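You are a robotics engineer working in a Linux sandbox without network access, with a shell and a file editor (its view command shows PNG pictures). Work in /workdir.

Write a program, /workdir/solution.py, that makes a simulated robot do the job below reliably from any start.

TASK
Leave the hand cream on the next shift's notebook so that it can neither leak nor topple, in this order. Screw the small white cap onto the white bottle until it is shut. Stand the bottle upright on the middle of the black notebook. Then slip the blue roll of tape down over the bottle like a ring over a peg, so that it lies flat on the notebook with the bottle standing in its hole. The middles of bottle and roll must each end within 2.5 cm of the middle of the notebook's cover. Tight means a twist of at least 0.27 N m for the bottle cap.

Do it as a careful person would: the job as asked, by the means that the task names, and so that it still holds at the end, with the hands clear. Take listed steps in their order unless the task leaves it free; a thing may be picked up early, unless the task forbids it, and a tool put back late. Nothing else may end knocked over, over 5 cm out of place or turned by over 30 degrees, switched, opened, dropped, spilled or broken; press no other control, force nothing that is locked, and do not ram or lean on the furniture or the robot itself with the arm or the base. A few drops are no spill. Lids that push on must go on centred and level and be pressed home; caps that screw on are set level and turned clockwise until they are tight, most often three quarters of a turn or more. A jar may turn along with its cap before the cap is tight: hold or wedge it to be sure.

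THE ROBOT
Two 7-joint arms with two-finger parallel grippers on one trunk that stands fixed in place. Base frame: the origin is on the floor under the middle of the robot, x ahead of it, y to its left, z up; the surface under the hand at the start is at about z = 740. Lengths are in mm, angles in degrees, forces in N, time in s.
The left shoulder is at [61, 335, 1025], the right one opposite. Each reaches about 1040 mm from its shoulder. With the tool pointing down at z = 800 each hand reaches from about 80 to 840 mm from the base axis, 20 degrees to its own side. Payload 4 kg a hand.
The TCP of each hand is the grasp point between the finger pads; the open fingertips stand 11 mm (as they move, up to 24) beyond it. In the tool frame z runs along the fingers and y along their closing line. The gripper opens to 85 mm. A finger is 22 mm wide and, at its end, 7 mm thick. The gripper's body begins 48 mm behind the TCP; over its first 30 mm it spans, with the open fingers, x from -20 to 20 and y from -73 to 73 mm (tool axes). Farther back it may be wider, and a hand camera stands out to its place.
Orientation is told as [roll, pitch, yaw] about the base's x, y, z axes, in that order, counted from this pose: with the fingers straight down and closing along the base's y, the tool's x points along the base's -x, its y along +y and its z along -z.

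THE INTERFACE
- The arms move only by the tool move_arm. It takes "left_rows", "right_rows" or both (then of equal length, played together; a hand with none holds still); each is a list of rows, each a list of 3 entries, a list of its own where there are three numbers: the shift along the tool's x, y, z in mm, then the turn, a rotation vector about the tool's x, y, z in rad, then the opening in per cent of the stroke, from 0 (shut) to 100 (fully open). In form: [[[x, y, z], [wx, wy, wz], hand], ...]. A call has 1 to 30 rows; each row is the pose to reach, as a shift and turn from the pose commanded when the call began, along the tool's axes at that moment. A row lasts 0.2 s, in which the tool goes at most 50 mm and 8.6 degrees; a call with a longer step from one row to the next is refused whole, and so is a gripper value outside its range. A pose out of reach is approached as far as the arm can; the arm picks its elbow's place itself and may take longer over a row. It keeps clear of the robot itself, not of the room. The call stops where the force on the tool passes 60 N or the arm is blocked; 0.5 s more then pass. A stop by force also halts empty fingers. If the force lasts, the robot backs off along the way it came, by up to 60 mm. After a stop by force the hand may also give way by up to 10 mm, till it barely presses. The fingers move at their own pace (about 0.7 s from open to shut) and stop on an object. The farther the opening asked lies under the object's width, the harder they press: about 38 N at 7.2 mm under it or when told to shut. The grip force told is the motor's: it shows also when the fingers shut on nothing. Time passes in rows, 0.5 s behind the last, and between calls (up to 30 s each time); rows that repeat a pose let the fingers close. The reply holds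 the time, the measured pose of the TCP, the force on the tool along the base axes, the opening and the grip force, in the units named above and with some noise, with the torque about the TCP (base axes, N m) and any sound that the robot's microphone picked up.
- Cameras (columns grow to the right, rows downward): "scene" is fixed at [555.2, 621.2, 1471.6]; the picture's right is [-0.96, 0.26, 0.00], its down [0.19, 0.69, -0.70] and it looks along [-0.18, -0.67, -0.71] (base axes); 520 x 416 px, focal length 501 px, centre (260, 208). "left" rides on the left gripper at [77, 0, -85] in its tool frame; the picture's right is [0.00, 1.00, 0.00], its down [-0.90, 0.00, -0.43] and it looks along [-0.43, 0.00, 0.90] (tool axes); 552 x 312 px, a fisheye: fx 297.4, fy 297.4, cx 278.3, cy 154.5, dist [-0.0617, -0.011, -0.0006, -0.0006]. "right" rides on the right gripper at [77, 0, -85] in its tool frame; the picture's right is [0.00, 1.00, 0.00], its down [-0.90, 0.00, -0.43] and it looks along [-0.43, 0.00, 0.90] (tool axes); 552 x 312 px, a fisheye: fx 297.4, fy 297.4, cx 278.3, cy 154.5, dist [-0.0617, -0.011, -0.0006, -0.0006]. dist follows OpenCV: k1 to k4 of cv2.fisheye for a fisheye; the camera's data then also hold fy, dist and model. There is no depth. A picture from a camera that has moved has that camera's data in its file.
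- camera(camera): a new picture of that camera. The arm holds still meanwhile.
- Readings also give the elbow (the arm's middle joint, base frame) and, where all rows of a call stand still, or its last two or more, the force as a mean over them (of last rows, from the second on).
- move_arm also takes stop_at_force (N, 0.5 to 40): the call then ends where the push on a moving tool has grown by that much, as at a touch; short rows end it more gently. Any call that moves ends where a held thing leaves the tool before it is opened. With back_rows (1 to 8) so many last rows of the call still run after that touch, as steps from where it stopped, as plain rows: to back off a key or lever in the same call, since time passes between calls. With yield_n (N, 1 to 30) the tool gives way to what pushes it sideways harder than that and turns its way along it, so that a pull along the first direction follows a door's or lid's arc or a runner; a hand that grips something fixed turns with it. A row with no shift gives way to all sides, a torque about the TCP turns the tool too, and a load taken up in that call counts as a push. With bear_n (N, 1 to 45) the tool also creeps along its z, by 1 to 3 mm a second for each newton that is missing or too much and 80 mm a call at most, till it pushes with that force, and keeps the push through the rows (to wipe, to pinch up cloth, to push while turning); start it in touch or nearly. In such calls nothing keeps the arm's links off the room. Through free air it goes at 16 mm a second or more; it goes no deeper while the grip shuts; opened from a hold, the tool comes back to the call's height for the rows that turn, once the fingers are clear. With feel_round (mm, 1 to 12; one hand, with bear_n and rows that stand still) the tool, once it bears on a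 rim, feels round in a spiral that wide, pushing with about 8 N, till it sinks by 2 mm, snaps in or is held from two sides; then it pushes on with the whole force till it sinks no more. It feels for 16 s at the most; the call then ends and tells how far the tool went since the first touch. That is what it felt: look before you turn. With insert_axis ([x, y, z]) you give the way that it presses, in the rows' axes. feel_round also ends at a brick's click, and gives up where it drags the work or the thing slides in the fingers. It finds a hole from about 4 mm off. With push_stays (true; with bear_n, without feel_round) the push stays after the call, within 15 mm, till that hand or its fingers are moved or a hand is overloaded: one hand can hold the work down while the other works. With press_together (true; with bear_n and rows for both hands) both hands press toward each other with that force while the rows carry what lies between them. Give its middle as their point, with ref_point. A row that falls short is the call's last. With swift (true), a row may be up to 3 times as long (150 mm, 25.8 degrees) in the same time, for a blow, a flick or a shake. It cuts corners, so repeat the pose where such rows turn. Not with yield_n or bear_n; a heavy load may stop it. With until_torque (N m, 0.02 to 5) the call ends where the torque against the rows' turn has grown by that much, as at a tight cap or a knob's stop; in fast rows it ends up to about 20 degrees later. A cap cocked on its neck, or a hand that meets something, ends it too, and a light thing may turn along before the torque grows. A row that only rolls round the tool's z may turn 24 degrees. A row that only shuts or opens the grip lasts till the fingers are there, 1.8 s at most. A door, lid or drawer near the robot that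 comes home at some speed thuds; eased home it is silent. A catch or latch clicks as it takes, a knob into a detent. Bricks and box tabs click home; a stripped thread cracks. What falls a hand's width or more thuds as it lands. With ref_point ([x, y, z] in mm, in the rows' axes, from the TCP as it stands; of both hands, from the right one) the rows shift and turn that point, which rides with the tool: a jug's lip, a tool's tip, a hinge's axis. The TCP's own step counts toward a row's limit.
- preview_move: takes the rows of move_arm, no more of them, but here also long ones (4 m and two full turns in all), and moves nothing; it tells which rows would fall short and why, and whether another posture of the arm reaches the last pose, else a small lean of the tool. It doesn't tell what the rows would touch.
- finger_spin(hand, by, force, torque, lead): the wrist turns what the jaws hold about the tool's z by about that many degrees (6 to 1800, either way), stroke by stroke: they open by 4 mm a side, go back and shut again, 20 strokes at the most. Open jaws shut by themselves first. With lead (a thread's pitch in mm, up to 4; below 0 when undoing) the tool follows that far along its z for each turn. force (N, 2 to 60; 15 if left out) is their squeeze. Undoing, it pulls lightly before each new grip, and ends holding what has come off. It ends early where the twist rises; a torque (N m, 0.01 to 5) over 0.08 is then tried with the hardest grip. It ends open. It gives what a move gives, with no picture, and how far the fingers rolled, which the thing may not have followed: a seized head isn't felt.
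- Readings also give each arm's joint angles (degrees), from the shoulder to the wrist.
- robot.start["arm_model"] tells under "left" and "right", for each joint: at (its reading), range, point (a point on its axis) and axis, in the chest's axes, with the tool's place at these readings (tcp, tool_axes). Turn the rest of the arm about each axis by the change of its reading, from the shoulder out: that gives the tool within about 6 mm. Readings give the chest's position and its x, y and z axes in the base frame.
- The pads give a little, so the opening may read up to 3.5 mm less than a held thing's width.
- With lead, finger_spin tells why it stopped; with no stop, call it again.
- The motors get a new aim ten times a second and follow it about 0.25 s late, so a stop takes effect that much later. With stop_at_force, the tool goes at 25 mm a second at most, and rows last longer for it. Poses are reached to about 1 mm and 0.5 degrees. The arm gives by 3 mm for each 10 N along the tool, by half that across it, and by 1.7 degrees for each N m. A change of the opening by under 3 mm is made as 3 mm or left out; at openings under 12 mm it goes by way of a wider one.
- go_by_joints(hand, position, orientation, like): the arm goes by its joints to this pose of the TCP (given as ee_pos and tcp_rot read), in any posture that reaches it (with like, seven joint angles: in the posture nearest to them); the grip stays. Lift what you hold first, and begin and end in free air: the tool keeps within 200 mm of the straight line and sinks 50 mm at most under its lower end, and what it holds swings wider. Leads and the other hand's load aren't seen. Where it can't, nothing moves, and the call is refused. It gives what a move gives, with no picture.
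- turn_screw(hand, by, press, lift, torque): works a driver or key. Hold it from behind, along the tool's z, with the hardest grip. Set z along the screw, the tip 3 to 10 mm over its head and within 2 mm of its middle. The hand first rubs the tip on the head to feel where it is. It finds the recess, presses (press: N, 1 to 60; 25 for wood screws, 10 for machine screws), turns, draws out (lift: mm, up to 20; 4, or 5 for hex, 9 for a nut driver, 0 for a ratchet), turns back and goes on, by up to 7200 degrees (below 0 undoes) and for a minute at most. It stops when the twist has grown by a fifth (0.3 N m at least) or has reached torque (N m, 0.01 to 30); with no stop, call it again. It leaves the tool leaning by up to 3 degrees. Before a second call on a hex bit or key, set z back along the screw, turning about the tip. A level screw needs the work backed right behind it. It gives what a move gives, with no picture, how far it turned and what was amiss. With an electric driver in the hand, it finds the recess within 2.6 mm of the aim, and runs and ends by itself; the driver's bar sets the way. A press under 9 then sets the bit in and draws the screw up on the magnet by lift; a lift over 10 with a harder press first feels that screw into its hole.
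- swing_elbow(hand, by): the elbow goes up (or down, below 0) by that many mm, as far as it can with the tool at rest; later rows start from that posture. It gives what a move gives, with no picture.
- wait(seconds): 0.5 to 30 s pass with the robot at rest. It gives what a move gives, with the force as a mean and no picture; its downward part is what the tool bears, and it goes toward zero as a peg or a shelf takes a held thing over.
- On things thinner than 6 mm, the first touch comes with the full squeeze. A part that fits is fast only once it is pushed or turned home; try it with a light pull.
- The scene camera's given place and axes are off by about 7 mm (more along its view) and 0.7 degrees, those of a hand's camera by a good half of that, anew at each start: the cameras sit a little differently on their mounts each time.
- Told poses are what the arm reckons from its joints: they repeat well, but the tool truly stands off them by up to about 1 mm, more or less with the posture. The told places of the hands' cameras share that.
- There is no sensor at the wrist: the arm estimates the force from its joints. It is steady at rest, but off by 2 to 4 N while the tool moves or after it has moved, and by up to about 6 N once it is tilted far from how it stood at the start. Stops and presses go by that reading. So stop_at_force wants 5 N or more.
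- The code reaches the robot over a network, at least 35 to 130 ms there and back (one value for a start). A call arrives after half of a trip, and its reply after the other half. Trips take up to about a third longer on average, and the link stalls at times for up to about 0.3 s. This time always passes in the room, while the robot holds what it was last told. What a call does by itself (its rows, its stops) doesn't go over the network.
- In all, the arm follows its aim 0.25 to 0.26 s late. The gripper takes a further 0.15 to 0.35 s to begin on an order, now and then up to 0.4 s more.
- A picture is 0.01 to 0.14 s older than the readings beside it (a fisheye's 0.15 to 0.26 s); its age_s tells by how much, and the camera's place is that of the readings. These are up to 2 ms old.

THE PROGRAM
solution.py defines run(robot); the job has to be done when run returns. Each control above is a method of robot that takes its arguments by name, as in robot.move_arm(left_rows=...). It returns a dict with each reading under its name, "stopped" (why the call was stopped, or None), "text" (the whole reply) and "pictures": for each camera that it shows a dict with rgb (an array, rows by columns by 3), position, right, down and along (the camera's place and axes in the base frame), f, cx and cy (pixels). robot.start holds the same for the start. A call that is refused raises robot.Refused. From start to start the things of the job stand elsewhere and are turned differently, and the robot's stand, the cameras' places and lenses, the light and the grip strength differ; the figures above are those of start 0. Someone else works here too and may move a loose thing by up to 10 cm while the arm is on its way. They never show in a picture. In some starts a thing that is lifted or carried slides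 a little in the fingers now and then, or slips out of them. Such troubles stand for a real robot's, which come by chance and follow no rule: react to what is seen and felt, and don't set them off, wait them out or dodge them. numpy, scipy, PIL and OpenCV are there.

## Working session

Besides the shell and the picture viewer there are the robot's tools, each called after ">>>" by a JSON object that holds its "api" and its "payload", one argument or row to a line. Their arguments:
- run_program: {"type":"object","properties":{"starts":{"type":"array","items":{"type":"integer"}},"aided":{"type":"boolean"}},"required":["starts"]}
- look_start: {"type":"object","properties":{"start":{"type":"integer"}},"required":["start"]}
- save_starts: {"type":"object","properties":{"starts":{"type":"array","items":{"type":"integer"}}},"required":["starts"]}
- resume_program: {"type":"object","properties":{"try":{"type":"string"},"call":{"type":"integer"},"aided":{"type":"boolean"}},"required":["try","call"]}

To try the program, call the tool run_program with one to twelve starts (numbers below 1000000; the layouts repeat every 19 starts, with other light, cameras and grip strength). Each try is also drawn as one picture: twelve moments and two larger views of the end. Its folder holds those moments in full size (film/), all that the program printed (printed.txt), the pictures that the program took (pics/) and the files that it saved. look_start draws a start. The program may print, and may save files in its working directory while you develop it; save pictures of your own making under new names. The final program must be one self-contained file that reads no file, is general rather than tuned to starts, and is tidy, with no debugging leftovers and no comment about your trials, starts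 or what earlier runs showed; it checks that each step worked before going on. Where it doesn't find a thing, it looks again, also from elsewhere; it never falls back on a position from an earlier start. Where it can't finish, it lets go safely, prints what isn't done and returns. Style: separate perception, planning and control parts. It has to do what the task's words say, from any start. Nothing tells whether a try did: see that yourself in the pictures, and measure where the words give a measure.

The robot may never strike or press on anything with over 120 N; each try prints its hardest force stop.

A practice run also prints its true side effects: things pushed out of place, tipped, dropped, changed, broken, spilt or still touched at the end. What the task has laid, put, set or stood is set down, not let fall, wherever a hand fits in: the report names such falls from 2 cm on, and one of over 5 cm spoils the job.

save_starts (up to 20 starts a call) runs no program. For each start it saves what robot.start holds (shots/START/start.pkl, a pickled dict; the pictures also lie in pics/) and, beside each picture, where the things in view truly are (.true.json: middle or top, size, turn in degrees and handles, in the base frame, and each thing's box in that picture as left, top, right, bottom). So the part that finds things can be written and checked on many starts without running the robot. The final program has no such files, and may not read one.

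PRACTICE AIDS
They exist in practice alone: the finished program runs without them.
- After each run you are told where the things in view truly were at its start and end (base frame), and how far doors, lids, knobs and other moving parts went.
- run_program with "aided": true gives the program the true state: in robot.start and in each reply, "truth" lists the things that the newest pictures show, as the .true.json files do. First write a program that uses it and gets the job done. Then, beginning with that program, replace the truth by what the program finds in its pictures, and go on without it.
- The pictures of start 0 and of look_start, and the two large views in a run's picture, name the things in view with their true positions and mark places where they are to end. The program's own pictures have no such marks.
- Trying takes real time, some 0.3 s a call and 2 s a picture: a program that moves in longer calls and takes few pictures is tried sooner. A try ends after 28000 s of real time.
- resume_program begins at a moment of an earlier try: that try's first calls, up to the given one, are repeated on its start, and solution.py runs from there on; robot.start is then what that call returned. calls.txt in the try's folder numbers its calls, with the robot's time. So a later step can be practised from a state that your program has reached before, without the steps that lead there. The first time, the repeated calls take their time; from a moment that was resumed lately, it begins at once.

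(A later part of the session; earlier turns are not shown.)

>>> {"api": "run_program", "payload": {
  "starts": [33,36],
  "aided": true
}}

```text
start 33: the program ran to its end; ended at 375 s after 197 calls; force stops 0; side effects: none; picture: runs/010_start33/film.png
truly, at the start (base frame, mm): hand cream bottle middle [624.0, 337.0, 781.0], turned -98.0 degrees; notebook middle [395.0, -10.0, 746.0], turned -109.0 degrees; masking tape middle [471.0, -274.0, 752.0], turned -8.0 degrees; bottle cap middle [510.0, 320.0, 747.0], turned 90.0 degrees
truly, at the end (base frame, mm): hand cream bottle middle [602.0, 201.0, 781.0], turned -67.0 degrees; notebook middle [395.0, -10.0, 746.0], turned -109.0 degrees; masking tape middle [471.0, -274.0, 752.0], turned -8.0 degrees; bottle cap middle [602.0, 201.0, 820.0], turned -161.0 degrees
Trying again: the left hand cannot tip the cap where it lies.
Stopping: test over.
Not done: the bottle does not stand on the middle of the notebook; the roll does not lie round the bottle.
SUM calls 197 pics 34 time 374.9 wall 762.0 mount [-5.   4.7  6.6 -0.1 -0.1 -0.1] [ -0.5   2.9 -10.4   0.    0.    0. ]

start 36: the program ran to its end; ended at 453 s after 231 calls; force stops 0; side effects: none; picture: runs/010_start36/film.png
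truly, at the start (base frame, mm): hand cream bottle middle [555.0, 148.0, 781.0], turned 56.0 degrees; notebook middle [650.0, -17.0, 746.0], turned 51.0 degrees; masking tape middle [682.0, -333.0, 752.0], turned 153.0 degrees; bottle cap middle [560.0, 320.0, 747.0], turned 90.0 degrees
truly, at the end (base frame, mm): hand cream bottle middle [554.0, 149.0, 781.0], turned 58.0 degrees; notebook middle [650.0, -17.0, 746.0], turned 51.0 degrees; masking tape middle [682.0, -333.0, 752.0], turned 153.0 degrees; bottle cap middle [554.0, 149.0, 819.0], turned -128.0 degrees
Trying again: the cap does not come upright.
Stopping: test over.
Not done: the bottle does not stand on the middle of the notebook; the roll does not lie round the bottle.
SUM calls 231 pics 26 time 452.9 wall 822.0 mount [ 1.1  1.4 -0.8 -0.   0.  -0.2] [ 2.   2.  -1.1  0.   0.   0. ]
```

```bash
cd /workdir/dev && ls && cat build.sh && wc -l src/*.py && cat src/0_head.py
```

```text
build.sh
cam.py
crops.py
devwrap.py
ed.py
exp1.py
exp2.py
exp3.py
exp4.py
job_aided.py
kin0.py
lg.sh
lib0.py
log.sh
mock.py
prank_tip.py
sheet.py
show.py
src
src_v1
t1.py
t2.py
tbook.py
tcal.py
tcap.py
tcol.py
tplan.py
troute.py
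tsee.py
ttwist.py
#!/bin/bash
cd /workdir/dev
if [ "$1" = final ]; then cat src/*.py | grep -v 'if DEBUG' > ../solution.py; else cat src/*.py devwrap.py > ../solution.py; fi
python -m py_compile ../solution.py && wc -l ../solution.py
  149 src/0_head.py
  350 src/1_see.py
  441 src/2_plan.py
  162 src/3_control.py
  480 src/4_job.py
 1582 total
"""Cap the hand cream, stand it on the notebook and slip the roll of tape over it.

The right hand holds the bottle from the side while the left hand screws the cap on
from above.  The right hand then stands the bottle on the notebook and lays the roll,
which it holds by its wall, around it.  Things are found with the hands' cameras.

Lengths are in mm, angles in degrees, forces in N and torques in N m; places are in
the base frame.
"""
import math
from dataclasses import dataclass, field, replace
from itertools import islice

import cv2
import numpy as np
from scipy.ndimage import map_coordinates
from scipy.optimize import least_squares
from scipy.spatial.transform import Rotation

# ----------------------------------------------------------------------------------
# The things, and geometry shared by all parts
# ----------------------------------------------------------------------------------

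TABLE_Z = 740.0
SEARCH_X, SEARCH_Y = (120.0, 960.0), (-760.0, 760.0)
CAP_RADIUS, CAP_HEIGHT = 15.0, 14.0
BOTTLE_RADIUS, BODY_HEIGHT = 19.0, 62.0
NECK_RADIUS, MOUTH_RADIUS, NECK_HEIGHT, CAPPED_HEIGHT = 12.5, 10.7, 83.0, 86.7
ROLL_RADIUS, HOLE_RADIUS, ROLL_HEIGHT = 56.0, 38.0, 25.0
BOOK_SIZE, BOOK_HEIGHT = np.array([155.0, 210.0]), 13.0
FIRST_TOLERANCE, LAST_TOLERANCE = 9.0, 20.0   # from the notebook's middle, as measured

UP = np.array([0.0, 0.0, 1.0])
FINGERS_DOWN = np.diag([-1.0, 1.0, -1.0])


class Unfinished(Exception):
    """The job cannot be taken any further."""


class Setback(Exception):
    """A step went wrong in a way that is worth another look and another attempt."""


class NoWay(Setback):
    """A hand cannot get to a pose; it has not moved."""


def heading(azimuth):
    return np.array([math.cos(math.radians(azimuth)), math.sin(math.radians(azimuth)), 0.0])


def unit(vectors):
    return vectors / np.linalg.norm(vectors, axis=-1, keepdims=True)


def at_height(point, z):
    return np.array([point[0], point[1], z], float)


def distance(a, b):
    """How far apart two points are, seen from above."""
    return math.hypot(a[0] - b[0], a[1] - b[1])


def tool_axes(roll_pitch_yaw):
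    return Rotation.from_euler("xyz", roll_pitch_yaw, degrees=True).as_matrix() @ FINGERS_DOWN


def fingertip_reach(gap):
    """How far the fingertips stand beyond the TCP at this opening."""
    return float(np.interp(gap, [18, 30, 40, 60, 85], [24.5, 23.7, 22.8, 19.3, 11.2]))


@dataclass(frozen=True)
class Pose:
    """A tool pose with level jaws.

    The fingers point toward `azimuth`, `dip` below the horizontal, with the camera on
    top; when they point straight down the camera is on the side of `azimuth`.
    """
    point: np.ndarray
    azimuth: float
    dip: float = 90.0

    @property
    def axes(self):
        return tool_axes([0.0, 90.0 - self.dip, self.azimuth - 180.0])

    def shifted(self, shift):
        return replace(self, point=self.point + shift)

    def at_height(self, z):
        return replace(self, point=at_height(self.point, z))

    def drawn_back(self, length):
        return self.shifted(-length * self.axes[:, 2])

    def turned(self, angle):
        return replace(self, azimuth=self.azimuth + angle)

    def toward(self, other, share):
        turn = (other.azimuth - self.azimuth + 180.0) % 360.0 - 180.0
        return Pose(self.point + share * (other.point - self.point),
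                    self.azimuth + share * turn, self.dip + share * (other.dip - self.dip))


@dataclass
class Scene:
    """What is known of the table; `places` holds the middle of each thing's foot."""
    wall: float = SEARCH_X[1]
    places: dict = field(default_factory=dict)
    book_turn: float = 0.0
    cap_turn: float = 0.0           # of its axis, when it lies on edge
    cap_lie: str = "upright"        # or "upside down", or "on edge"
    cap_handled: bool = False       # from then on it may have fallen over
    cap_on: bool = False
    cap_tight: bool = False

    def note(self, name, foot, turn=0.0, lie="upright"):
        self.places[name] = foot
        if name == "notebook":
            self.book_turn = turn
        elif name == "cap":
            self.cap_turn, self.cap_lie = turn, lie

    def beyond_book(self, points):
        """How far each point lies outside the notebook's outline, seen from above."""
        if "notebook" not in self.places:
            return np.full(points.shape[:-1], math.inf)
        sides = np.array([heading(self.book_turn)[:2], heading(self.book_turn + 90.0)[:2]])
        over = np.abs((points[..., :2] - self.places["notebook"][:2]) @ sides.T) - BOOK_SIZE / 2
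        return np.linalg.norm(np.maximum(over, 0.0), axis=-1) + np.minimum(over.max(axis=-1), 0.0)

    def surface(self, points):
        """The height of the table or the notebook under each point."""
        return TABLE_Z + BOOK_HEIGHT * (self.beyond_book(points) <= 0.0)

    def apart(self, one, other):
        if one not in self.places or other not in self.places:
            return math.inf
        return distance(self.places[one], self.places[other])

    def bottle_placed(self):
        return self.apart("bottle", "notebook") <= (LAST_TOLERANCE if self.roll_placed() else FIRST_TOLERANCE)

    def roll_placed(self):
        return (self.apart("roll", "notebook") <= LAST_TOLERANCE
                and self.apart("roll", "bottle") <= HOLE_RADIUS - BOTTLE_RADIUS + 4.0)
```

```bash
cd /workdir/dev && cat src/1_see.py
```

```text
# ----------------------------------------------------------------------------------
# Perception
# ----------------------------------------------------------------------------------

LENS_ANGLE = math.radians(59.0)     # the picture is black beyond this
LEAST_SCORE, LEAST_SUPPORT = 0.62, 0.45
AROUND = np.array([heading(angle) for angle in np.arange(0.0, 360.0, 6.0)])


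def ramp(values, zero, one):
    return np.clip((values - zero) / (one - zero), 0.0, 1.0)


def grid(xs, ys, step):
    x, y = np.meshgrid(np.arange(*xs, step), np.arange(*ys, step), indexing="ij")
    return np.stack([x, y, np.full_like(x, TABLE_Z)], axis=-1)


class Camera:
    """A fisheye camera; `mount` is the shift and the turn by which it is off its told pose."""

    def __init__(self, picture, mount):
        told = np.array([picture["right"], picture["down"], picture["along"]], float).T
        self.eye = np.array(picture["position"]) + told @ mount[:3]
        self.axes = told @ Rotation.from_rotvec(mount[3:], degrees=True).as_matrix()
        self.focal = np.array([picture["f"], picture["fy"]])
        self.centre = np.array([picture["cx"], picture["cy"]])
        self.angles = np.linspace(0.0, 1.3, 261)
        self.spreads = self.angles * np.polyval([*picture["dist"][::-1], 1.0], self.angles ** 2)

    def pixels(self, points):
        local = (points - self.eye) @ self.axes
        aside = np.linalg.norm(local[..., :2], axis=-1) + 1e-9
        spread = np.interp(np.arctan2(aside, local[..., 2]), self.angles, self.spreads)
        return self.centre + self.focal * local[..., :2] * (spread / aside)[..., None]

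    def rays(self, pixels):
        flat = (pixels - self.centre) / self.focal
        spread = np.linalg.norm(flat, axis=-1, keepdims=True) + 1e-9
        angle = np.interp(spread, self.spreads, self.angles)
        return np.concatenate([flat / spread * np.sin(angle), np.cos(angle)], axis=-1) @ self.axes.T

    def points_at(self, pixels, z):
        rays = self.rays(pixels)
        return self.eye + rays * ((z - self.eye[2]) / rays[..., 2])[..., None]


class View:
    """A picture, sorted into colours; `blockers` are balls that may hide things in it."""

    def __init__(self, picture, mount, blockers):
        self.picture, self.camera = picture, Camera(picture, mount)
        rgb = cv2.GaussianBlur(picture["rgb"].astype(np.float32), (0, 0), 0.6)
        self.free_depth = self.depth_of(blockers, rgb.shape[:2])
        soft = cv2.GaussianBlur(rgb, (0, 0), 1.0)
        warmth = (soft[..., 0] - soft[..., 2]) / (soft.sum(axis=2) + 15.0)
        woody = (warmth > 0.08) & (warmth < 0.25) & (self.free_depth > 0.0)
        if woody.mean() < 0.02:
            raise Setback("the picture does not show the table")
        wood, wood_warmth = np.median(rgb[woody], axis=0), np.median(warmth[woody])
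        blue = ramp(warmth, -0.06, -0.2)
        plain = ramp(wood_warmth - warmth, 0.035, 0.095) * (1.0 - blue)
        reds, blues = rgb[..., 0] / wood[0], rgb[..., 2] / wood[2]
        self.maps = {"blue": blue, "plain": plain,
                     "white": plain * ramp(blues, 1.2, 1.7), "light": blues / 1.5,
                     "pale": plain * ramp(blues, 0.85, 1.3),
                     "black": plain * ramp(reds, 1.0, 0.7), "dark": 2.0 * ramp(reds, 1.0, 0.0)}

    def depth_of(self, balls, shape):
        """For each pixel, how far its ray goes before it meets a ball."""
        rays = self.camera.rays(np.indices(shape)[::-1].transpose(1, 2, 0)).astype(np.float32)
        depth = np.where(rays @ self.camera.axes[:, 2] > math.cos(LENS_ANGLE), 1e4, 0.0)
        for *centre, radius in balls:
            toward = np.array(centre) - self.camera.eye
            tangent = toward @ toward - radius ** 2
            if tangent > 0.0:
                along = rays @ toward.astype(np.float32)
                met = along > math.sqrt(tangent)
                depth[met] = np.minimum(depth[met], along[met] - np.sqrt(along[met] ** 2 - tangent))
        return depth

    def sample(self, name, points):
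        """The named map's values at these points, NaN where they are not in sight."""
        where = np.moveaxis(self.camera.pixels(points), -1, 0)[::-1]
        values = map_coordinates(self.maps[name], where, order=1, cval=np.nan)
        free = map_coordinates(self.free_depth, where, order=0, cval=0.0)
        return np.where(np.linalg.norm(points - self.camera.eye, axis=-1) < free, values, np.nan)

    def edges(self, name, points, outward, width):
        """How far outward of each point the map falls off most steeply, and by how much."""
        offsets = np.linspace(-width, width, 33)
        values = self.sample(name, points[:, None] + offsets[:, None] * outward[:, None])
        fall = np.maximum(values[:, :-1] - values[:, 1:], 0.0)
        middles = (offsets[:-1] + offsets[1:]) / 2.0
        peak = middles[fall.argmax(axis=1)]
        near = (np.abs(middles - peak[:, None]) < 0.35 * width) * fall
        sharp = near ** 2 + 1e-12
        return sharp @ middles / sharp.sum(axis=1), near.sum(axis=1)


@dataclass(frozen=True)
class Shape:
    """How a thing looks; `corners` are the (height, radius) of an upright round one.

    Its `colour` is judged `band` to either side of its outline.  It is measured by the
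    edges of `edge_map` from the height `crisp_from` up, as lower ones may lie in shade.
    """
    colour: str
    edge_map: str
    band: float
    corners: tuple = ()
    crisp_from: float = 0.0
    turns = (0.0,)

    def core(self, feet):
        """For each foot, points that must show the thing's colour."""
        return feet[:, None] + np.array([0.25, 0.5])[:, None] * self.corners[-1][0] * UP

    def outline(self, eye, feet, _turn):
        """For each foot, points of the outline as seen from the eye; and their normals."""
        heights, radii = np.array(self.corners).T
        aside = (feet - eye) @ AROUND.T
        below = eye[2] - feet[:, 2, None] - heights
        corner = ((aside[:, :, None] + radii) / below[:, None]).argmax(axis=2)[..., None]
        return feet[:, None] + radii[corner] * AROUND + heights[corner] * UP, AROUND


class Mouth(Shape):
    """The open bottle from close by, where the dark hole within its rim counts too."""

    def outline(self, eye, feet, turn):
        points, normals = super().outline(eye, feet, turn)
        rim = feet[:, None] + MOUTH_RADIUS * AROUND + NECK_HEIGHT * UP
        return np.concatenate([points, rim], axis=1), np.r_[normals, -AROUND]


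class Wheel(Shape):
    """The cap on edge, with its axis along the turn."""
    turns = tuple(np.arange(0.0, 180.0, 15.0))

    def outline(self, eye, feet, turn):
        axis, middles = heading(turn), feet[:, None] + CAP_RADIUS * UP
        side = unit(np.cross(axis, middles - eye))
        bulge = np.cross(axis, side) * np.sign((middles - eye) @ axis)[..., None]
        arc = np.arcsin(np.linspace(-1.0, 1.0, 11))[:, None]
        face = CAP_HEIGHT / 2.0 * axis + CAP_RADIUS * (np.cos(arc) * bulge + np.sin(arc) * side)
        tread = face[:, -1:] - np.array([[0.25], [0.5], [0.75]]) * CAP_HEIGHT * axis
        rays = middles + np.concatenate([face, tread, -face, -tread], axis=1) - eye
        corners = eye + rays * (middles - eye)[..., 2:] / rays[..., 2:]
        following = np.roll(corners, -1, axis=1)
        return (corners + following) / 2.0, unit(np.cross(following - corners, UP))


class Ring(Shape):
    def core(self, feet):
        return feet[:, None] + (ROLL_RADIUS - 7.0) * AROUND[::5] + ROLL_HEIGHT * UP


class Cover(Shape):
    turns = tuple(np.arange(0.0, 180.0, 6.0))

    def core(self, feet):
        return feet[:, None] + 0.42 * BOOK_SIZE[0] * AROUND[::5] + BOOK_HEIGHT * UP

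    def outline(self, _eye, feet, turn):
        points, normals = [], []
        for side in range(4):
            out, along = heading(turn + 90.0 * side), heading(turn + 90.0 * side + 90.0)
            depth, length = np.roll(BOOK_SIZE, side) / 2.0
            points += [depth * out + share * length * along for share in np.linspace(-0.85, 0.85, 12)]
            normals += [out] * 12
        return feet[:, None] + np.array(points) + BOOK_HEIGHT * UP, np.array(normals)


CAP = ((0.0, CAP_RADIUS), (CAP_HEIGHT, CAP_RADIUS))
BODY = ((1.5, BOTTLE_RADIUS), (BODY_HEIGHT, BOTTLE_RADIUS))
OPEN_BOTTLE = (*BODY, (NECK_HEIGHT, NECK_RADIUS))
SHAPES = {
    "cap": Shape("white", "light", 5.0, CAP, CAP_HEIGHT),
    "cap either way up": Shape("pale", "light", 4.0, CAP, CAP_HEIGHT),
    "cap on edge": Wheel("pale", "pale", 4.0, ((2.0 * CAP_RADIUS, CAP_RADIUS),)),
    "bottle": Shape("pale", "light", 5.0, OPEN_BOTTLE),
    "mouth": Mouth("pale", "light", 2.0, OPEN_BOTTLE, NECK_HEIGHT),
    "capped bottle": Shape("pale", "light", 5.0, (*BODY, (CAPPED_HEIGHT, CAP_RADIUS))),
    "lid": Shape("pale", "light", 3.5, ((CAPPED_HEIGHT, CAP_RADIUS),), CAPPED_HEIGHT),
    "roll": Ring("blue", "blue", 7.0, ((0.0, ROLL_RADIUS), (ROLL_HEIGHT, ROLL_RADIUS))),
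    "notebook": Cover("black", "dark", 14.0),
}


@dataclass
class Sighting:
    foot: np.ndarray
    turn: float
    score: float    # the share of the outline that has the thing's colour on its inside alone
    support: float  # the share of its crisp part that lies on an edge
    lie: str = "upright"


def outline_scores(view, shape, feet, turn, least_seen=0.75):
    points, normals = shape.outline(view.camera.eye, feet, turn)
    inside = view.sample(shape.colour, points - shape.band * normals)
    outside = view.sample(shape.colour, points + shape.band * normals)
    contrast = inside * (1.0 - outside)
    seen = np.isfinite(contrast).sum(axis=1)
    return np.nansum(contrast, axis=1) / np.maximum(seen, least_seen * points.shape[1])


def crisp_edges(view, shape, foot, turn, width):
    """Points and normals of the outline, how far outward its edges lie, and their strength."""
    (points,), normals = shape.outline(view.camera.eye, foot[None], turn)
    normals = normals.reshape(points.shape)
    offsets, falls = view.edges(shape.edge_map, points, normals, width)
    crisp = np.isfinite(falls) & (points[:, 2] > foot[2] + shape.crisp_from - 0.1)
    return points[crisp], normals[crisp], offsets[crisp], falls[crisp]


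def refine(view, shape, foot, turn=0.0, least_seen=0.75, ranging=False):
    """Shifts and turns the outline onto the edges that lie near it.

    With `ranging`, the size of a round top also tells how far off it is.
    """
    foot = np.array(foot, float)
    for width in shape.band * np.array([1.3, 1.0, 0.7, 0.7]):
        points, normals, offsets, falls = crisp_edges(view, shape, foot, turn, width)
        levers = np.cross(points - foot, normals)[:, 2] / 100.0
        sizes = ((points - foot) * normals).sum(axis=1) / 10.0 if ranging else np.ones(len(normals))
        rates = np.c_[normals[:, :2], levers, sizes]
        trust, step = ramp(falls, 0.08, 0.3), np.zeros(4)
        for _ in range(6):
            weights = trust / (1.0 + ((offsets - rates @ step) / (0.2 * width)) ** 2)
            weighted = rates.T * weights
            step = np.linalg.solve(weighted @ rates + np.diag([0.1, 0.1, 0.1, 4.0]), weighted @ offsets)
        foot[:2] += step[:2]
        turn += math.degrees(step[2] / 100.0)
        if ranging:
            foot += (view.camera.eye - foot - shape.crisp_from * UP) * step[3] / (10.0 + step[3])
    score = outline_scores(view, shape, foot[None], turn, least_seen)[0]
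    return Sighting(foot, turn, float(score), float(weights.sum() / max(len(weights), 12)))


def shape_of(name, scene):
    return SHAPES["capped bottle" if name == "bottle" and scene.cap_on else name]


def match(view, shape, scene):
    """The place on the table that best fits the shape, or None if none fits well."""
    feet = grid((SEARCH_X[0], scene.wall), SEARCH_Y, 0.7 * shape.band).reshape(-1, 3)
    if not isinstance(shape, Cover):
        feet[:, 2] = scene.surface(feet)
    filled = view.sample(shape.colour, shape.core(feet))
    seen = np.maximum(np.isfinite(filled).sum(axis=1), 0.6 * filled.shape[1])
    feet = feet[np.nansum(filled, axis=1) > 0.45 * seen]
    if len(feet) == 0:
        return None
    scores = np.array([outline_scores(view, shape, feet, turn) for turn in shape.turns])
    turn, place = np.unravel_index(scores.argmax(), scores.shape)
    sighting = refine(view, shape, feet[place], shape.turns[turn])
    return sighting if sighting.score >= LEAST_SCORE and sighting.support >= LEAST_SUPPORT else None


def find(view, name, scene):
    """Where on the table the thing is and how it lies, or None if the view does not show it."""
    if name != "cap" or not scene.cap_handled:
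        return match(view, shape_of(name, scene), scene)
    flat, on_edge = (match(view, SHAPES[shape], scene) for shape in ("cap either way up", "cap on edge"))
    if DEBUG: print('lie', flat, on_edge)
    if on_edge and on_edge.score > 0.85 and (flat is None or on_edge.support > flat.support):
        return replace(on_edge, lie="on edge")
    if flat and is_hollow(view, flat.foot + CAP_HEIGHT * UP):
        return replace(flat, lie="upside down")
    return flat


def is_hollow(view, top):
    """Whether the cap is darker in its middle than on its rim."""
    middle, rim = (np.nanmedian(view.sample("light", top + radius * AROUND)) for radius in (5.0, 13.5))
    if DEBUG: print('hollow', round(middle / rim, 2))
    return middle < 0.85 * rim


def bottle_has_stayed(view, scene):
    """Whether the bottle, of which a hand may hide much, is still where the scene has it."""
    place = scene.places["bottle"]
    sighting = refine(view, shape_of("bottle", scene), place, least_seen=0.4)
    return sighting.score >= 0.5 and distance(sighting.foot, place) <= 7.0


def top_of(name, scene):
    """The name of the shape by which a thing is tracked from close by."""
    return ("lid" if scene.cap_on else "mouth") if name == "bottle" else name


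def track(view, name, foot, reach, ranging=False):
    """The exact foot of a thing that is within `reach` of this one, or None."""
    shape = SHAPES[name]
    shifts = np.linspace(-reach, reach, 2 * math.ceil(reach / shape.band / 1.5) + 1)
    sighting = max((refine(view, shape, foot + [x, y, 0.0], ranging=ranging) for x in shifts for y in shifts),
                   key=lambda sighting: sighting.support)
    if DEBUG: print('track', name, (sighting.foot - foot).round(1), round(sighting.support, 2))
    found = sighting.support >= LEAST_SUPPORT and distance(sighting.foot, foot) <= 1.5 * reach
    return sighting.foot if found else None


def shows_lid(view, foot):
    """Whether the capped bottle's top, even in shade, is where this foot would put it."""
    pale = view.sample("pale", foot + CAPPED_HEIGHT * UP + 0.5 * CAP_RADIUS * AROUND)
    if DEBUG: print('lid', np.isfinite(pale).mean().round(2), np.nanmean(pale).round(2))
    return np.nansum(pale) > 0.6 * max(np.isfinite(pale).sum(), 0.3 * len(pale))


def find_wall(view):
    """The x of the table's far edge, or None if it is not in sight."""
    points = grid(SEARCH_X, SEARCH_Y, 4.0)
    plain = view.sample("plain", points)
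    seen = np.isfinite(plain).sum(axis=1)
    wood = np.nansum(1.0 - plain, axis=1)
    wooden = np.flatnonzero(wood > np.maximum(0.3 * seen, 8.0))
    if len(wooden) < 20:
        return None
    edge = max(np.split(wooden, np.flatnonzero(np.diff(wooden) > 8) + 1), key=len)[-1]
    return float(points[edge, 0, 0]) if edge + 5 < len(seen) and seen[edge + 5] > 25 else None


def shifted_mount(view, name, foot):
    """A camera's mount, from one close view of a thing whose foot is known; or None."""
    seen = track(view, name, foot, 15.0, ranging=True)
    return None if seen is None else np.r_[(foot - seen) @ view.camera.axes, np.zeros(3)]


def fit_mount(views, feet):
    """A camera's mount, from its views of the cap; None if the cap did not lie still."""
    samples = []
    for view, foot in zip(views, feet):
        points, normals, offsets, falls = crisp_edges(view, SHAPES["cap"], foot, 0.0, 2.5)
        found = (points + offsets[:, None] * normals)[falls > 0.2]
        samples.append((view.picture, view.camera.pixels(found), found[:, 2]))

    def misfits(unknowns):
        mount, middle, radius = unknowns[:6], unknowns[6:8], unknowns[8]
        rims = np.concatenate([Camera(picture, mount).points_at(pixels, z) for picture, pixels, z in samples])
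        likely = np.r_[mount[:3] / 3.0, mount[3:] / 0.3, (radius - CAP_RADIUS) / 0.3]
        return np.r_[np.linalg.norm(rims[:, :2] - middle, axis=1) - radius, 0.6 * likely]

    first = np.r_[np.zeros(6), np.mean(feet, axis=0)[:2], CAP_RADIUS]
    fit = least_squares(misfits, least_squares(misfits, first).x, loss="soft_l1", f_scale=0.5)
    if DEBUG: print('fit', fit.x[6:].round(2).tolist(), np.percentile(np.abs(fit.fun), [50, 85]).round(2).tolist())
    return fit.x[:6] if np.percentile(np.abs(fit.fun), 85) < 1.0 else None
```

```bash
cd /workdir/dev && cat src/2_plan.py
```

```text
# ----------------------------------------------------------------------------------
# Planning
# ----------------------------------------------------------------------------------

SIDE_DIP = 22.0         # flat enough for the capping hand, steep enough to clear the table
SIDE_GRIP_HEIGHT = 48.0
SIDE_GRIP_DEPTH = 8.0   # the bottle's axis lies this far beyond the TCP
SIDE_APPROACH = 95.0
ROLL_DIP = 45.0         # the lean keeps the hand's linkage off the bottle
ROLL_GRIP_HEIGHT = 27.5
ROLL_GRIP_AHEAD = 8.0   # the roll's middle, from the TCP: along the fingers' heading
ROLL_GRIP_ASIDE = 45.0  # and across it
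ROLL_APPROACH = 70.0
ROLL_LIFT = CAPPED_HEIGHT + 22.0
ROLL_OFF_CENTRE = 7.0   # toward the finger in its hole, which so keeps off the bottle
STROKE = (15.0, -45.0)  # the capping hand's azimuth, from the holding hand's, in one stroke
CAP_GRIP_HEIGHT = 26.2  # the fingertips stay just above the cap's lower edge
TIP_LIFT = 30.0
TIPPINGS = {  # a fallen cap's middle in the tool frame; its height and the hand's dip before and after
    "upside down": (np.array([4.4, 0.0, 22.5]), (7.0, 122.0), (15.0, 34.0)),
    "on edge": (np.array([-2.0, 0.0, 17.7]), (15.0, 100.0), (12.5, 34.0)),
}
SIDE_VIEWS = ((20, 0), (35, 0), (30, 80), (45, 0), (25, 160), (42, 100), (55, 0))   # lean, extra height
TOP_VIEWS = ((0, 0), (0, 60), (12, 0), (12, 60))
JOINT_MARGIN = 12.0
TRAVEL_FLOOR, TRAVEL_ROOM = TABLE_Z + 100.0, 25.0
CAMERA_PLACE = np.array([77.0, 0.0, -85.0])
THING_SIZES = {"cap": (CAP_RADIUS, CAP_HEIGHT), "bottle": (BOTTLE_RADIUS, CAPPED_HEIGHT),
               "roll": (ROLL_RADIUS, ROLL_HEIGHT)}


def hand_balls(gap):
    """Balls (x, y, z, radius in the tool frame) that cover a hand and its wrist."""
    half, back = gap / 2.0, fingertip_reach(gap) - 24.5
    balls = [(0, 0, -70, 24), (0, 0, -125, 42), (0, 0, -165, 44), (0, 0, -210, 46),
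             (0, 0, -260, 48), (-42, 0, -97, 20), (-42, 0, -113, 20), (80, 0, -98, 28)]
    for side in (-1, 1):
        balls += [(0, side * (half + 4), 13 + back, 11), (0, side * (half + 5), back - 5, 12),
                  (0, side * (half + 13), back - 24, 17), (0, side * (half / 2 + 36), -45, 17),
                  (0, side * (half / 12 + 54), -66, 17), (0, side * 25, -82, 22),
                  (58, side * 30, -165, 28)]
    return np.array(balls, float)


def ball_gap(a, b):
    apart = np.linalg.norm(a[:, None, :3] - b[None, :, :3], axis=2)
    return float((apart - a[:, None, 3] - b[None, :, 3]).min())


class Chain:
    """The kinematics of one arm."""

    DOWN_POSTURE = np.array([0.0, 40.0, -22.0, 90.0, 20.0, 60.0, 0.0])
    SIDE_POSTURE = np.array([0.0, 55.0, -18.0, 105.0, 70.0, -50.0, 0.0])
    SOLVED_JOINTS = [0, 1, 3, 4, 5, 6]

    def __init__(self, model, chest):
        self.zero = np.array(model["at"])
        self.points = np.array(model["point"]) + chest
        self.axes = np.array(model["axis"])
        self.axes /= np.linalg.norm(self.axes, axis=1, keepdims=True)
        self.tcp = np.array(model["tcp"]) + chest
        self.tool = np.array(model["tool_axes"]).T
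        self.low, self.high = np.array(model["range"]).T

    def forward(self, joints):
        """The TCP, the tool's axes, and a point and the axis of each joint."""
        turns = Rotation.from_rotvec(self.axes * np.radians(joints - self.zero)[:, None])
        turn, shift, points, axes = np.eye(3), np.zeros(3), [], []
        for point, axis, own in zip(self.points, self.axes, turns.as_matrix()):
            points.append(turn @ point + shift)
            axes.append(turn @ axis)
            shift = shift + turn @ (point - own @ point)
            turn = turn @ own
        return turn @ self.tcp + shift, turn @ self.tool, np.array(points), np.array(axes)

    def solve(self, pose, seed=None):
        """Elbow-up joint angles that reach the pose, or None."""
        if seed is None:
            seed = self.DOWN_POSTURE if pose.dip > 80.0 else self.SIDE_POSTURE
        joints, goal = np.array(seed, float), pose.axes
        for _ in range(40):
            tcp, tool, points, axes = self.forward(joints)
            error = np.r_[(pose.point - tcp) / 300.0,
                          Rotation.from_matrix(goal @ tool.T).as_rotvec()]
            if np.linalg.norm(error) < 2e-3:
                return (joints + 180.0) % 360.0 - 180.0
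            rates = np.c_[np.cross(axes, tcp - points) / 300.0, axes][self.SOLVED_JOINTS]
            step = np.linalg.solve(rates @ rates.T + 2e-3 * np.eye(6), rates @ error)
            step[:-1] *= min(1.0, 0.4 / (np.abs(step[:-1]).max() + 1e-9))
            joints[self.SOLVED_JOINTS] += np.degrees(step)
        return None

    def margin(self, joints):
        """How far a posture is from the joints' ends, a straight elbow and a straight wrist."""
        if joints is None:
            return -math.inf
        ends = np.minimum(joints - self.low, self.high - joints).min()
        return min(ends, joints[3] - 12.0, abs(joints[5]) - 8.0, 95.0 - joints[1])

    def allows(self, joints):
        return (joints is not None and 15.0 < joints[3] < 135.0
                and np.minimum(joints - self.low, self.high - joints).min() > 5.0)

    def balls(self, joints, gap):
        """Balls that cover the hand, followed by those that cover the arm."""
        tcp, tool, points, _ = self.forward(joints)
        hand = hand_balls(gap)
        hand[:, :3] = tcp + hand[:, :3] @ tool.T
        links = np.r_[np.linspace(points[5], points[3], 6), np.linspace(points[3], points[1], 7)]
        return np.r_[hand, np.c_[links, np.full(len(links), 55.0)]]


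class Planner:
    """Chooses poses that the arms reach with ease, and ways that touch nothing."""

    def __init__(self, chains, scene):
        self.chains, self.scene = chains, scene
        self.random = np.random.default_rng(0)

    def clearance(self, balls, spare=(), other=None):
        """The least gap to the wall, the trunk, the other arm and the things not spared."""
        centres, radii = balls[:, :3], balls[:, 3]
        gaps = [(self.scene.wall - centres[:, 0] - radii).min(),
                (np.linalg.norm(centres[:, :2], axis=1) - 80.0 - radii).min()]
        for name, place in self.scene.places.items():
            if name in spare:
                continue
            if name == "notebook":
                aside, height = self.scene.beyond_book(centres), BOOK_HEIGHT
            else:
                radius, height = THING_SIZES[name]
                aside = np.linalg.norm(centres[:, :2] - place[:2], axis=1) - radius
            above = centres[:, 2] - place[2] - height
            gaps.append((np.hypot(np.maximum(aside, 0.0), np.maximum(above, 0.0)) - radii).min())
        if other is not None:
            gaps.append(ball_gap(balls, other) - 10.0)
        return min(gaps)

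    def ease(self, hand, poses, gap, spare=(), other=None):
        """A mark for a run of poses, from 0 (barely possible) to 1; below 0 they won't do."""
        chain, joints, mark = self.chains[hand], None, 1.0
        for pose in poses:
            last, joints = joints, chain.solve(pose, joints)
            if joints is None or (last is not None and np.abs(joints - last).max() > 120.0):
                return -math.inf
            room = self.clearance(chain.balls(joints, gap), spare, other)
            mark = min(mark, (chain.margin(joints) - JOINT_MARGIN) / 20.0, (room - 4.0) / 12.0)
        return mark

    def route(self, hand, joints, goal, gap, spare, other):
        """Postures that lead to the goal, keeping off everything and high over the table."""
        chain = self.chains[hand]
        end = chain.solve(goal)
        if chain.margin(end) < 3.0:
            raise NoWay(f"the {hand} hand does not reach {goal.point.round()}")

        def room(posture):
            balls = chain.balls(posture, gap)
            lowest = (balls[:, 2] - balls[:, 3]).min()
            return np.array([self.clearance(balls, spare, other), lowest - TRAVEL_FLOOR])

        if room(end)[0] < 0.0:
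            raise NoWay(f"the {hand} hand has no room at {goal.point.round()}")
        ends = [(posture, room(posture) - 3.0) for posture in (joints, end)]

        def clear(posture):
            needed = np.minimum(*(had + [0.3 * np.abs(posture - at)[:6].max(), 0.0] for at, had in ends))
            return (room(posture) >= np.minimum(needed, TRAVEL_ROOM)).all()

        for vias in self.detours(chain, joints, end):
            legs = list(zip([joints, *vias], [*vias, end]))
            if all(map(clear, vias)) and all(clear(posture) for leg in legs for posture in pieces(*leg, 5.0)):
                return [posture for leg in legs for posture in pieces(*leg, 35.0)]
        raise NoWay(f"the {hand} hand has no clear way to {goal.point.round()}")

    def detours(self, chain, start, end):
        """Postures to go by: none, then ones above the ends, then ever farther random ones."""
        yield []
        poses = [pose_of(*chain.forward(posture)[:2]) for posture in (start, end)]
        for back, rise in ((0, 0), (0, 70), (0, 140), (100, 70), (100, 140)):
            top = max(pose.point[2] for pose in poses) + rise
            vias = [chain.solve(pose.at_height(top).shifted([-back, 0.0, 0.0]), seed)
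                    for pose, seed in zip(poses, (start, end))]
            if all(chain.allows(via) for via in vias):
                yield vias
        for spread in np.linspace(4.0, 36.0, 900):
            shares = np.sort(self.random.uniform(0.0, 1.0, self.random.integers(1, 3)))
            vias = [start + share * (end - start) + self.random.normal(0.0, spread, 7) for share in shares]
            if all(chain.allows(via) for via in vias):
                yield vias

    def stations(self):
        """(hand, pose) for each look that a search of the table takes, the best ones first."""
        x = self.scene.wall - 340.0
        for y, azimuth in ((-350, 90), (-520, 90), (-430, 130), (-400, 40), (-180, 90)):
            yield "right", Pose(np.array([x, y, 1000.0]), azimuth, 55.0)
        for y, azimuth in ((330, 80), (90, 60), (520, 90), (200, 110), (-40, 90), (200, 20), (330, 350)):
            yield "left", Pose(np.array([x, y, 1040.0]), azimuth)

    def parkings(self, other):
        """Poses in which the left hand can wait, clear of these balls."""
        for y in np.arange(200.0, 700.0, 90.0):
            pose = Pose(np.array([self.scene.wall - 340.0, y, 1020.0]), 80.0)
            if self.ease("left", [pose], 85.0, other=other) >= 1.0:
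                yield pose

    def viewpoints(self, target, height, other, views):
        """Poses from which the left camera, about `height` over the target, has a free view of it."""
        for lean, rise in views:
            for azimuth in (80, 50, 110, 20, 140, 350):
                eye = target + (height + rise) * (UP + math.tan(math.radians(lean)) * heading(azimuth))
                camera = Pose(eye, azimuth, 70.0 + lean)
                pose = camera.shifted(-camera.axes @ CAMERA_PLACE)
                sight = np.c_[np.linspace(eye, target, 12)[:-3], np.full(9, 10.0)]
                if ball_gap(sight, other) > 0.0 and self.ease("left", [pose], 85.0, other=other) > 0.4:
                    yield pose

    def mount_views(self, other):
        """Poses of the left hand over the cap, turned so as to show up its camera's mount."""
        poses = []
        for azimuth, aside in ((80, 0.0), (350, -30.0), (260, 35.0)):
            options = [Pose(self.scene.places["cap"] + rise * UP + aside * heading(azimuth + 90), azimuth + turn)
                       for rise in (110.0, 170.0) for turn in (0, 30, -30)]
            poses += [pose for pose in options if self.ease("left", [pose], 85.0, other=other) > 0.3][:1]
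        return poses

    def sweep(self, poses):
        """Balls that cover the right arm in each of these poses."""
        chain = self.chains["right"]
        postures = [chain.solve(pose) for pose in poses]
        return [chain.balls(joints, 85.0) for joints in postures if joints is not None]

    def cap_ease(self, poses, other):
        on_book = self.scene.beyond_book(self.scene.places["cap"]) <= 0.0
        return self.ease("left", poses, 48.0, ("cap", "notebook") if on_book else ("cap",), other)

    def cap_grip(self, other):
        """How the left hand takes the upright cap, or None if it cannot."""
        options = []
        for azimuth in range(-100, 181, 20):
            pose = Pose(self.scene.places["cap"] + CAP_GRIP_HEIGHT * UP, azimuth)
            mark = self.cap_ease([pose.shifted(rise * UP) for rise in (0, 50, 110)], other)
            options.append((mark, mark - abs(azimuth - 70) / 400.0, pose))
        return best(options)

    def cap_tipping(self, other, closed_side=None):
        """Poses that take a fallen cap and set it down a quarter turn on, or None.

        The turn brings the side that faced along the hand's azimuth to the top.
        """
        foot, turn, lie = self.scene.places["cap"], self.scene.cap_turn, self.scene.cap_lie
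        if lie == "on edge":
            firsts = [first for first in (turn, turn - 180.0)
                      if closed_side is None or heading(first) @ heading(closed_side) > 0.0]
        else:
            firsts = [-100, -70, -130, 70, 40, 100, -40, 0]
        for first in firsts:
            take = tipping_grip(foot, lie, first)
            if self.cap_ease([take.drawn_back(90.0), take], other) < 0.0:
                continue
            for last in (-100, -70, -130, 70, 100, 40, -160):
                put = tipping_grip(foot, lie, last, tipped=True)
                swing = [tipping_grip(foot + TIP_LIFT * UP, lie, azimuth) for azimuth in np.linspace(first, last, 4)]
                run = [take.drawn_back(90.0), take, *swing, put.shifted(TIP_LIFT * UP), put]
                way = [a.toward(b, share) for a, b in zip(run, [*run[1:], put.drawn_back(110.0)])
                       for share in (0.3, 0.6, 1.0)]
                if self.cap_ease(way, other) >= 0.0 and (
                        lie == "on edge" or self.cap_ease([tipping_grip(foot, "on edge", last)], other) >= 0.2):
                    return run
        return None

    def cap_within_reach(self, other):
        return self.cap_grip(other) and (self.scene.cap_lie == "upright" or self.cap_tipping(other))

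    def side_grips(self, foot):
        """(mark, pose) for each way the right hand can hold a bottle standing there."""
        grips = []
        for azimuth in range(10, 141, 10):
            pose = side_grip(foot, azimuth)
            back = pose.drawn_back(SIDE_APPROACH)
            run = [pose, back, back.shifted(60.0 * UP)]
            grips.append((self.ease("right", run, 85.0, spare=("bottle",)), pose))
        return [(mark, pose) for mark, pose in grips if mark >= 0.0]

    def capping_ease(self, foot, hold):
        """A mark for how well the left hand can fetch the cap and screw it on there."""
        over = Pose(foot + 100.0 * UP, hold.azimuth)
        run = [over.turned(turn) for turn in np.linspace(*STROKE, 4)]
        mark = min(self.ease("left", run, 40.0, ("bottle",)),
                   self.ease("left", [pose.shifted(60.0 * UP) for pose in run], 85.0, ("bottle",)))
        if mark < 0.0:
            return mark
        left, right = self.chains["left"], self.chains["right"]
        holder = right.balls(right.solve(hold), 2 * BOTTLE_RADIUS)
        links = len(hand_balls(0.0))
        mark = min(mark, ball_gap(left.balls(left.solve(over), 40.0), holder[links:]) / 40.0 - 1.0)
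        moved = replace(self.scene, places={**self.scene.places, "bottle": foot})
        if mark >= 0.0 and "cap" in moved.places and not Planner(self.chains, moved).cap_within_reach(holder):
            return -1.0
        return mark

    def bottle_grip(self):
        """How the right hand takes the bottle: if possible so that it can be capped there."""
        foot = self.scene.places["bottle"]
        grips = sorted(self.side_grips(foot), key=lambda grip: abs(grip[1].azimuth - 75) / 200 - grip[0])
        if not grips:
            raise Setback("the right hand cannot take the bottle where it stands")
        if not self.scene.cap_tight:
            for _, pose in grips:
                if self.capping_ease(foot, pose) >= 0.0:
                    return pose
        return grips[0][1]

    def capping_place(self, hold):
        """The nearest free place, and the hold there, at which the bottle can be capped."""
        here = self.scene.places["bottle"]
        spots = [np.array([x, y, TABLE_Z])
                 for x in self.scene.wall - np.arange(160.0, 481.0, 40.0)
                 for y in np.arange(0.0, 420.0, 40.0)]
        for foot in sorted(spots, key=lambda spot: distance(spot, here)):
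            if self.bottle_room(foot) < 25.0 or self.scene.beyond_book(foot) < 0.0:
                continue
            for azimuth in (80, 60, 100):
                pose = side_grip(foot, azimuth)
                if (self.ease("right", [pose], 85.0, spare=("bottle",)) >= 0.5
                        and self.capping_ease(foot, pose) >= 0.3
                        and self.carry_ease(hold, pose, self.bottle_lift(here, foot)) >= -0.3):
                    return foot, pose
        raise Unfinished("there is no place at which both hands can work on the bottle")

    def bottle_room(self, foot):
        """How far a bottle standing there is from the notebook's edge, the cap and the roll."""
        gaps = [distance(foot, self.scene.places[name]) - THING_SIZES[name][0] - 25.0
                for name in ("cap", "roll") if name in self.scene.places]
        return min([abs(self.scene.beyond_book(foot)), *gaps]) - BOTTLE_RADIUS

    def bottle_lift(self, start, end):
        """The height of the TCP at which the bottle passes over what lies on its way."""
        way = np.linspace(start, end, 30)
        top = max(start[2], end[2])
        for name, place in self.scene.places.items():
            if name == "notebook":
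                near, height = self.scene.beyond_book(way).min(), BOOK_HEIGHT
            else:
                radius, height = THING_SIZES[name]
                near = np.linalg.norm(way[:, :2] - place[:2], axis=1).min() - radius
            if name != "bottle" and near < BOTTLE_RADIUS + 40.0:
                top = max(top, place[2] + height)
        return side_grip(at_height(end, top + 18.0), 0.0).point[2]

    def carry_ease(self, start, end, z):
        return self.ease("right", level_run(start, end, z), 2 * BOTTLE_RADIUS, ("bottle",))

    def bottle_placing(self, hold, foot):
        """How the right hand stands the bottle that it holds on this place."""
        lift = self.bottle_lift(self.scene.places["bottle"], foot)
        options = []
        for mark, pose in self.side_grips(foot):
            mark = min(mark, self.carry_ease(hold, pose, lift) + 0.3)
            options.append((mark, mark - abs(pose.azimuth - hold.azimuth) / 200.0, pose))
        pose = best(options)
        if pose is None:
            raise Unfinished("the right hand cannot stand the bottle on the notebook")
        return pose

    def roll_holds(self, foot, side, spare):
        """(mark, pose) for each way the right hand can hold a roll lying there."""
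        holds = []
        for azimuth in range(0, 151, 15):
            pose = roll_grip(foot, azimuth, side)
            run = [pose.drawn_back(ROLL_APPROACH), pose, pose.shifted(120.0 * UP)]
            holds.append((self.ease("right", run, 45.0, spare), pose))
        return [(mark, pose) for mark, pose in holds if mark >= 0.0]

    def roll_transfer(self):
        """The roll's side of the hand, the pose that takes it and the one that lays it down."""
        roll, bottle = self.scene.places["roll"], self.scene.places["bottle"]
        under = ("notebook",) if self.scene.beyond_book(roll) <= ROLL_RADIUS else ()
        options = []
        for side in (1, -1):
            takes = self.roll_holds(roll, side, ("roll", *under))
            lays = self.roll_holds(bottle, side, ("roll", "bottle", "notebook"))
            for take_mark, take in takes:
                for lay_mark, lay in lays:
                    mark = min(take_mark, lay_mark)
                    turn = abs(take.azimuth - lay.azimuth) + abs(lay.azimuth - 80.0)
                    options.append((mark - turn / 300.0, side, take, lay))
        for _, side, take, lay in sorted(options, key=lambda option: -option[0]):
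            run = level_run(take, lay, lay.point[2] + ROLL_LIFT)
            if self.ease("right", run, 20.0, ("roll", "bottle")) >= -0.3:
                return side, take, lay
        raise Setback("the right hand cannot bring the roll to the bottle")


def best(options):
    """The best liked of the (mark, liking, pose) options that will do, or None."""
    possible = [option for option in options if option[0] >= 0.0]
    return max(possible, key=lambda option: option[1])[2] if possible else None


def pieces(start, end, step):
    """A move by the joints, cut up so that no joint but the last turns by more than `step`."""
    turns = np.abs(end - start)
    count = math.ceil(max(turns[:6].max(), turns[6] / 3.5) / step)
    return np.linspace(start, end, count + 1)[1:] if turns.max() > 0.2 else []


def level_run(start, end, z, count=8):
    return [start.toward(end, share).at_height(z) for share in np.linspace(0.0, 1.0, count)]


def pose_of(tcp, tool):
    """The pose with level jaws that is nearest to these tool axes."""
    azimuth = math.degrees(math.atan2(tool[0, 1], -tool[1, 1]))
    dip = math.degrees(math.atan2(-tool[2, 2], tool[2, 0]))
    return Pose(np.array(tcp, float), azimuth, dip)


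def side_grip(foot, azimuth):
    return Pose(foot + SIDE_GRIP_HEIGHT * UP, azimuth, SIDE_DIP).drawn_back(SIDE_GRIP_DEPTH)


def foot_in(hold):
    """The foot of the bottle that a side grip holds."""
    return hold.drawn_back(-SIDE_GRIP_DEPTH).point - SIDE_GRIP_HEIGHT * UP


def tipping_grip(foot, lie, azimuth, tipped=False):
    middle, before, after = TIPPINGS[lie]
    height, dip = after if tipped else before
    pose = Pose(foot + height * UP, azimuth, dip)
    return pose.shifted(-pose.axes @ middle)


def roll_grip(foot, azimuth, side):
    """The hold on a roll's wall with the roll to the left (1) or right (-1) of the hand."""
    offset = ROLL_GRIP_AHEAD * heading(azimuth) + side * ROLL_GRIP_ASIDE * heading(azimuth + 90.0)
    return Pose(foot - offset + ROLL_GRIP_HEIGHT * UP, azimuth, ROLL_DIP)
```

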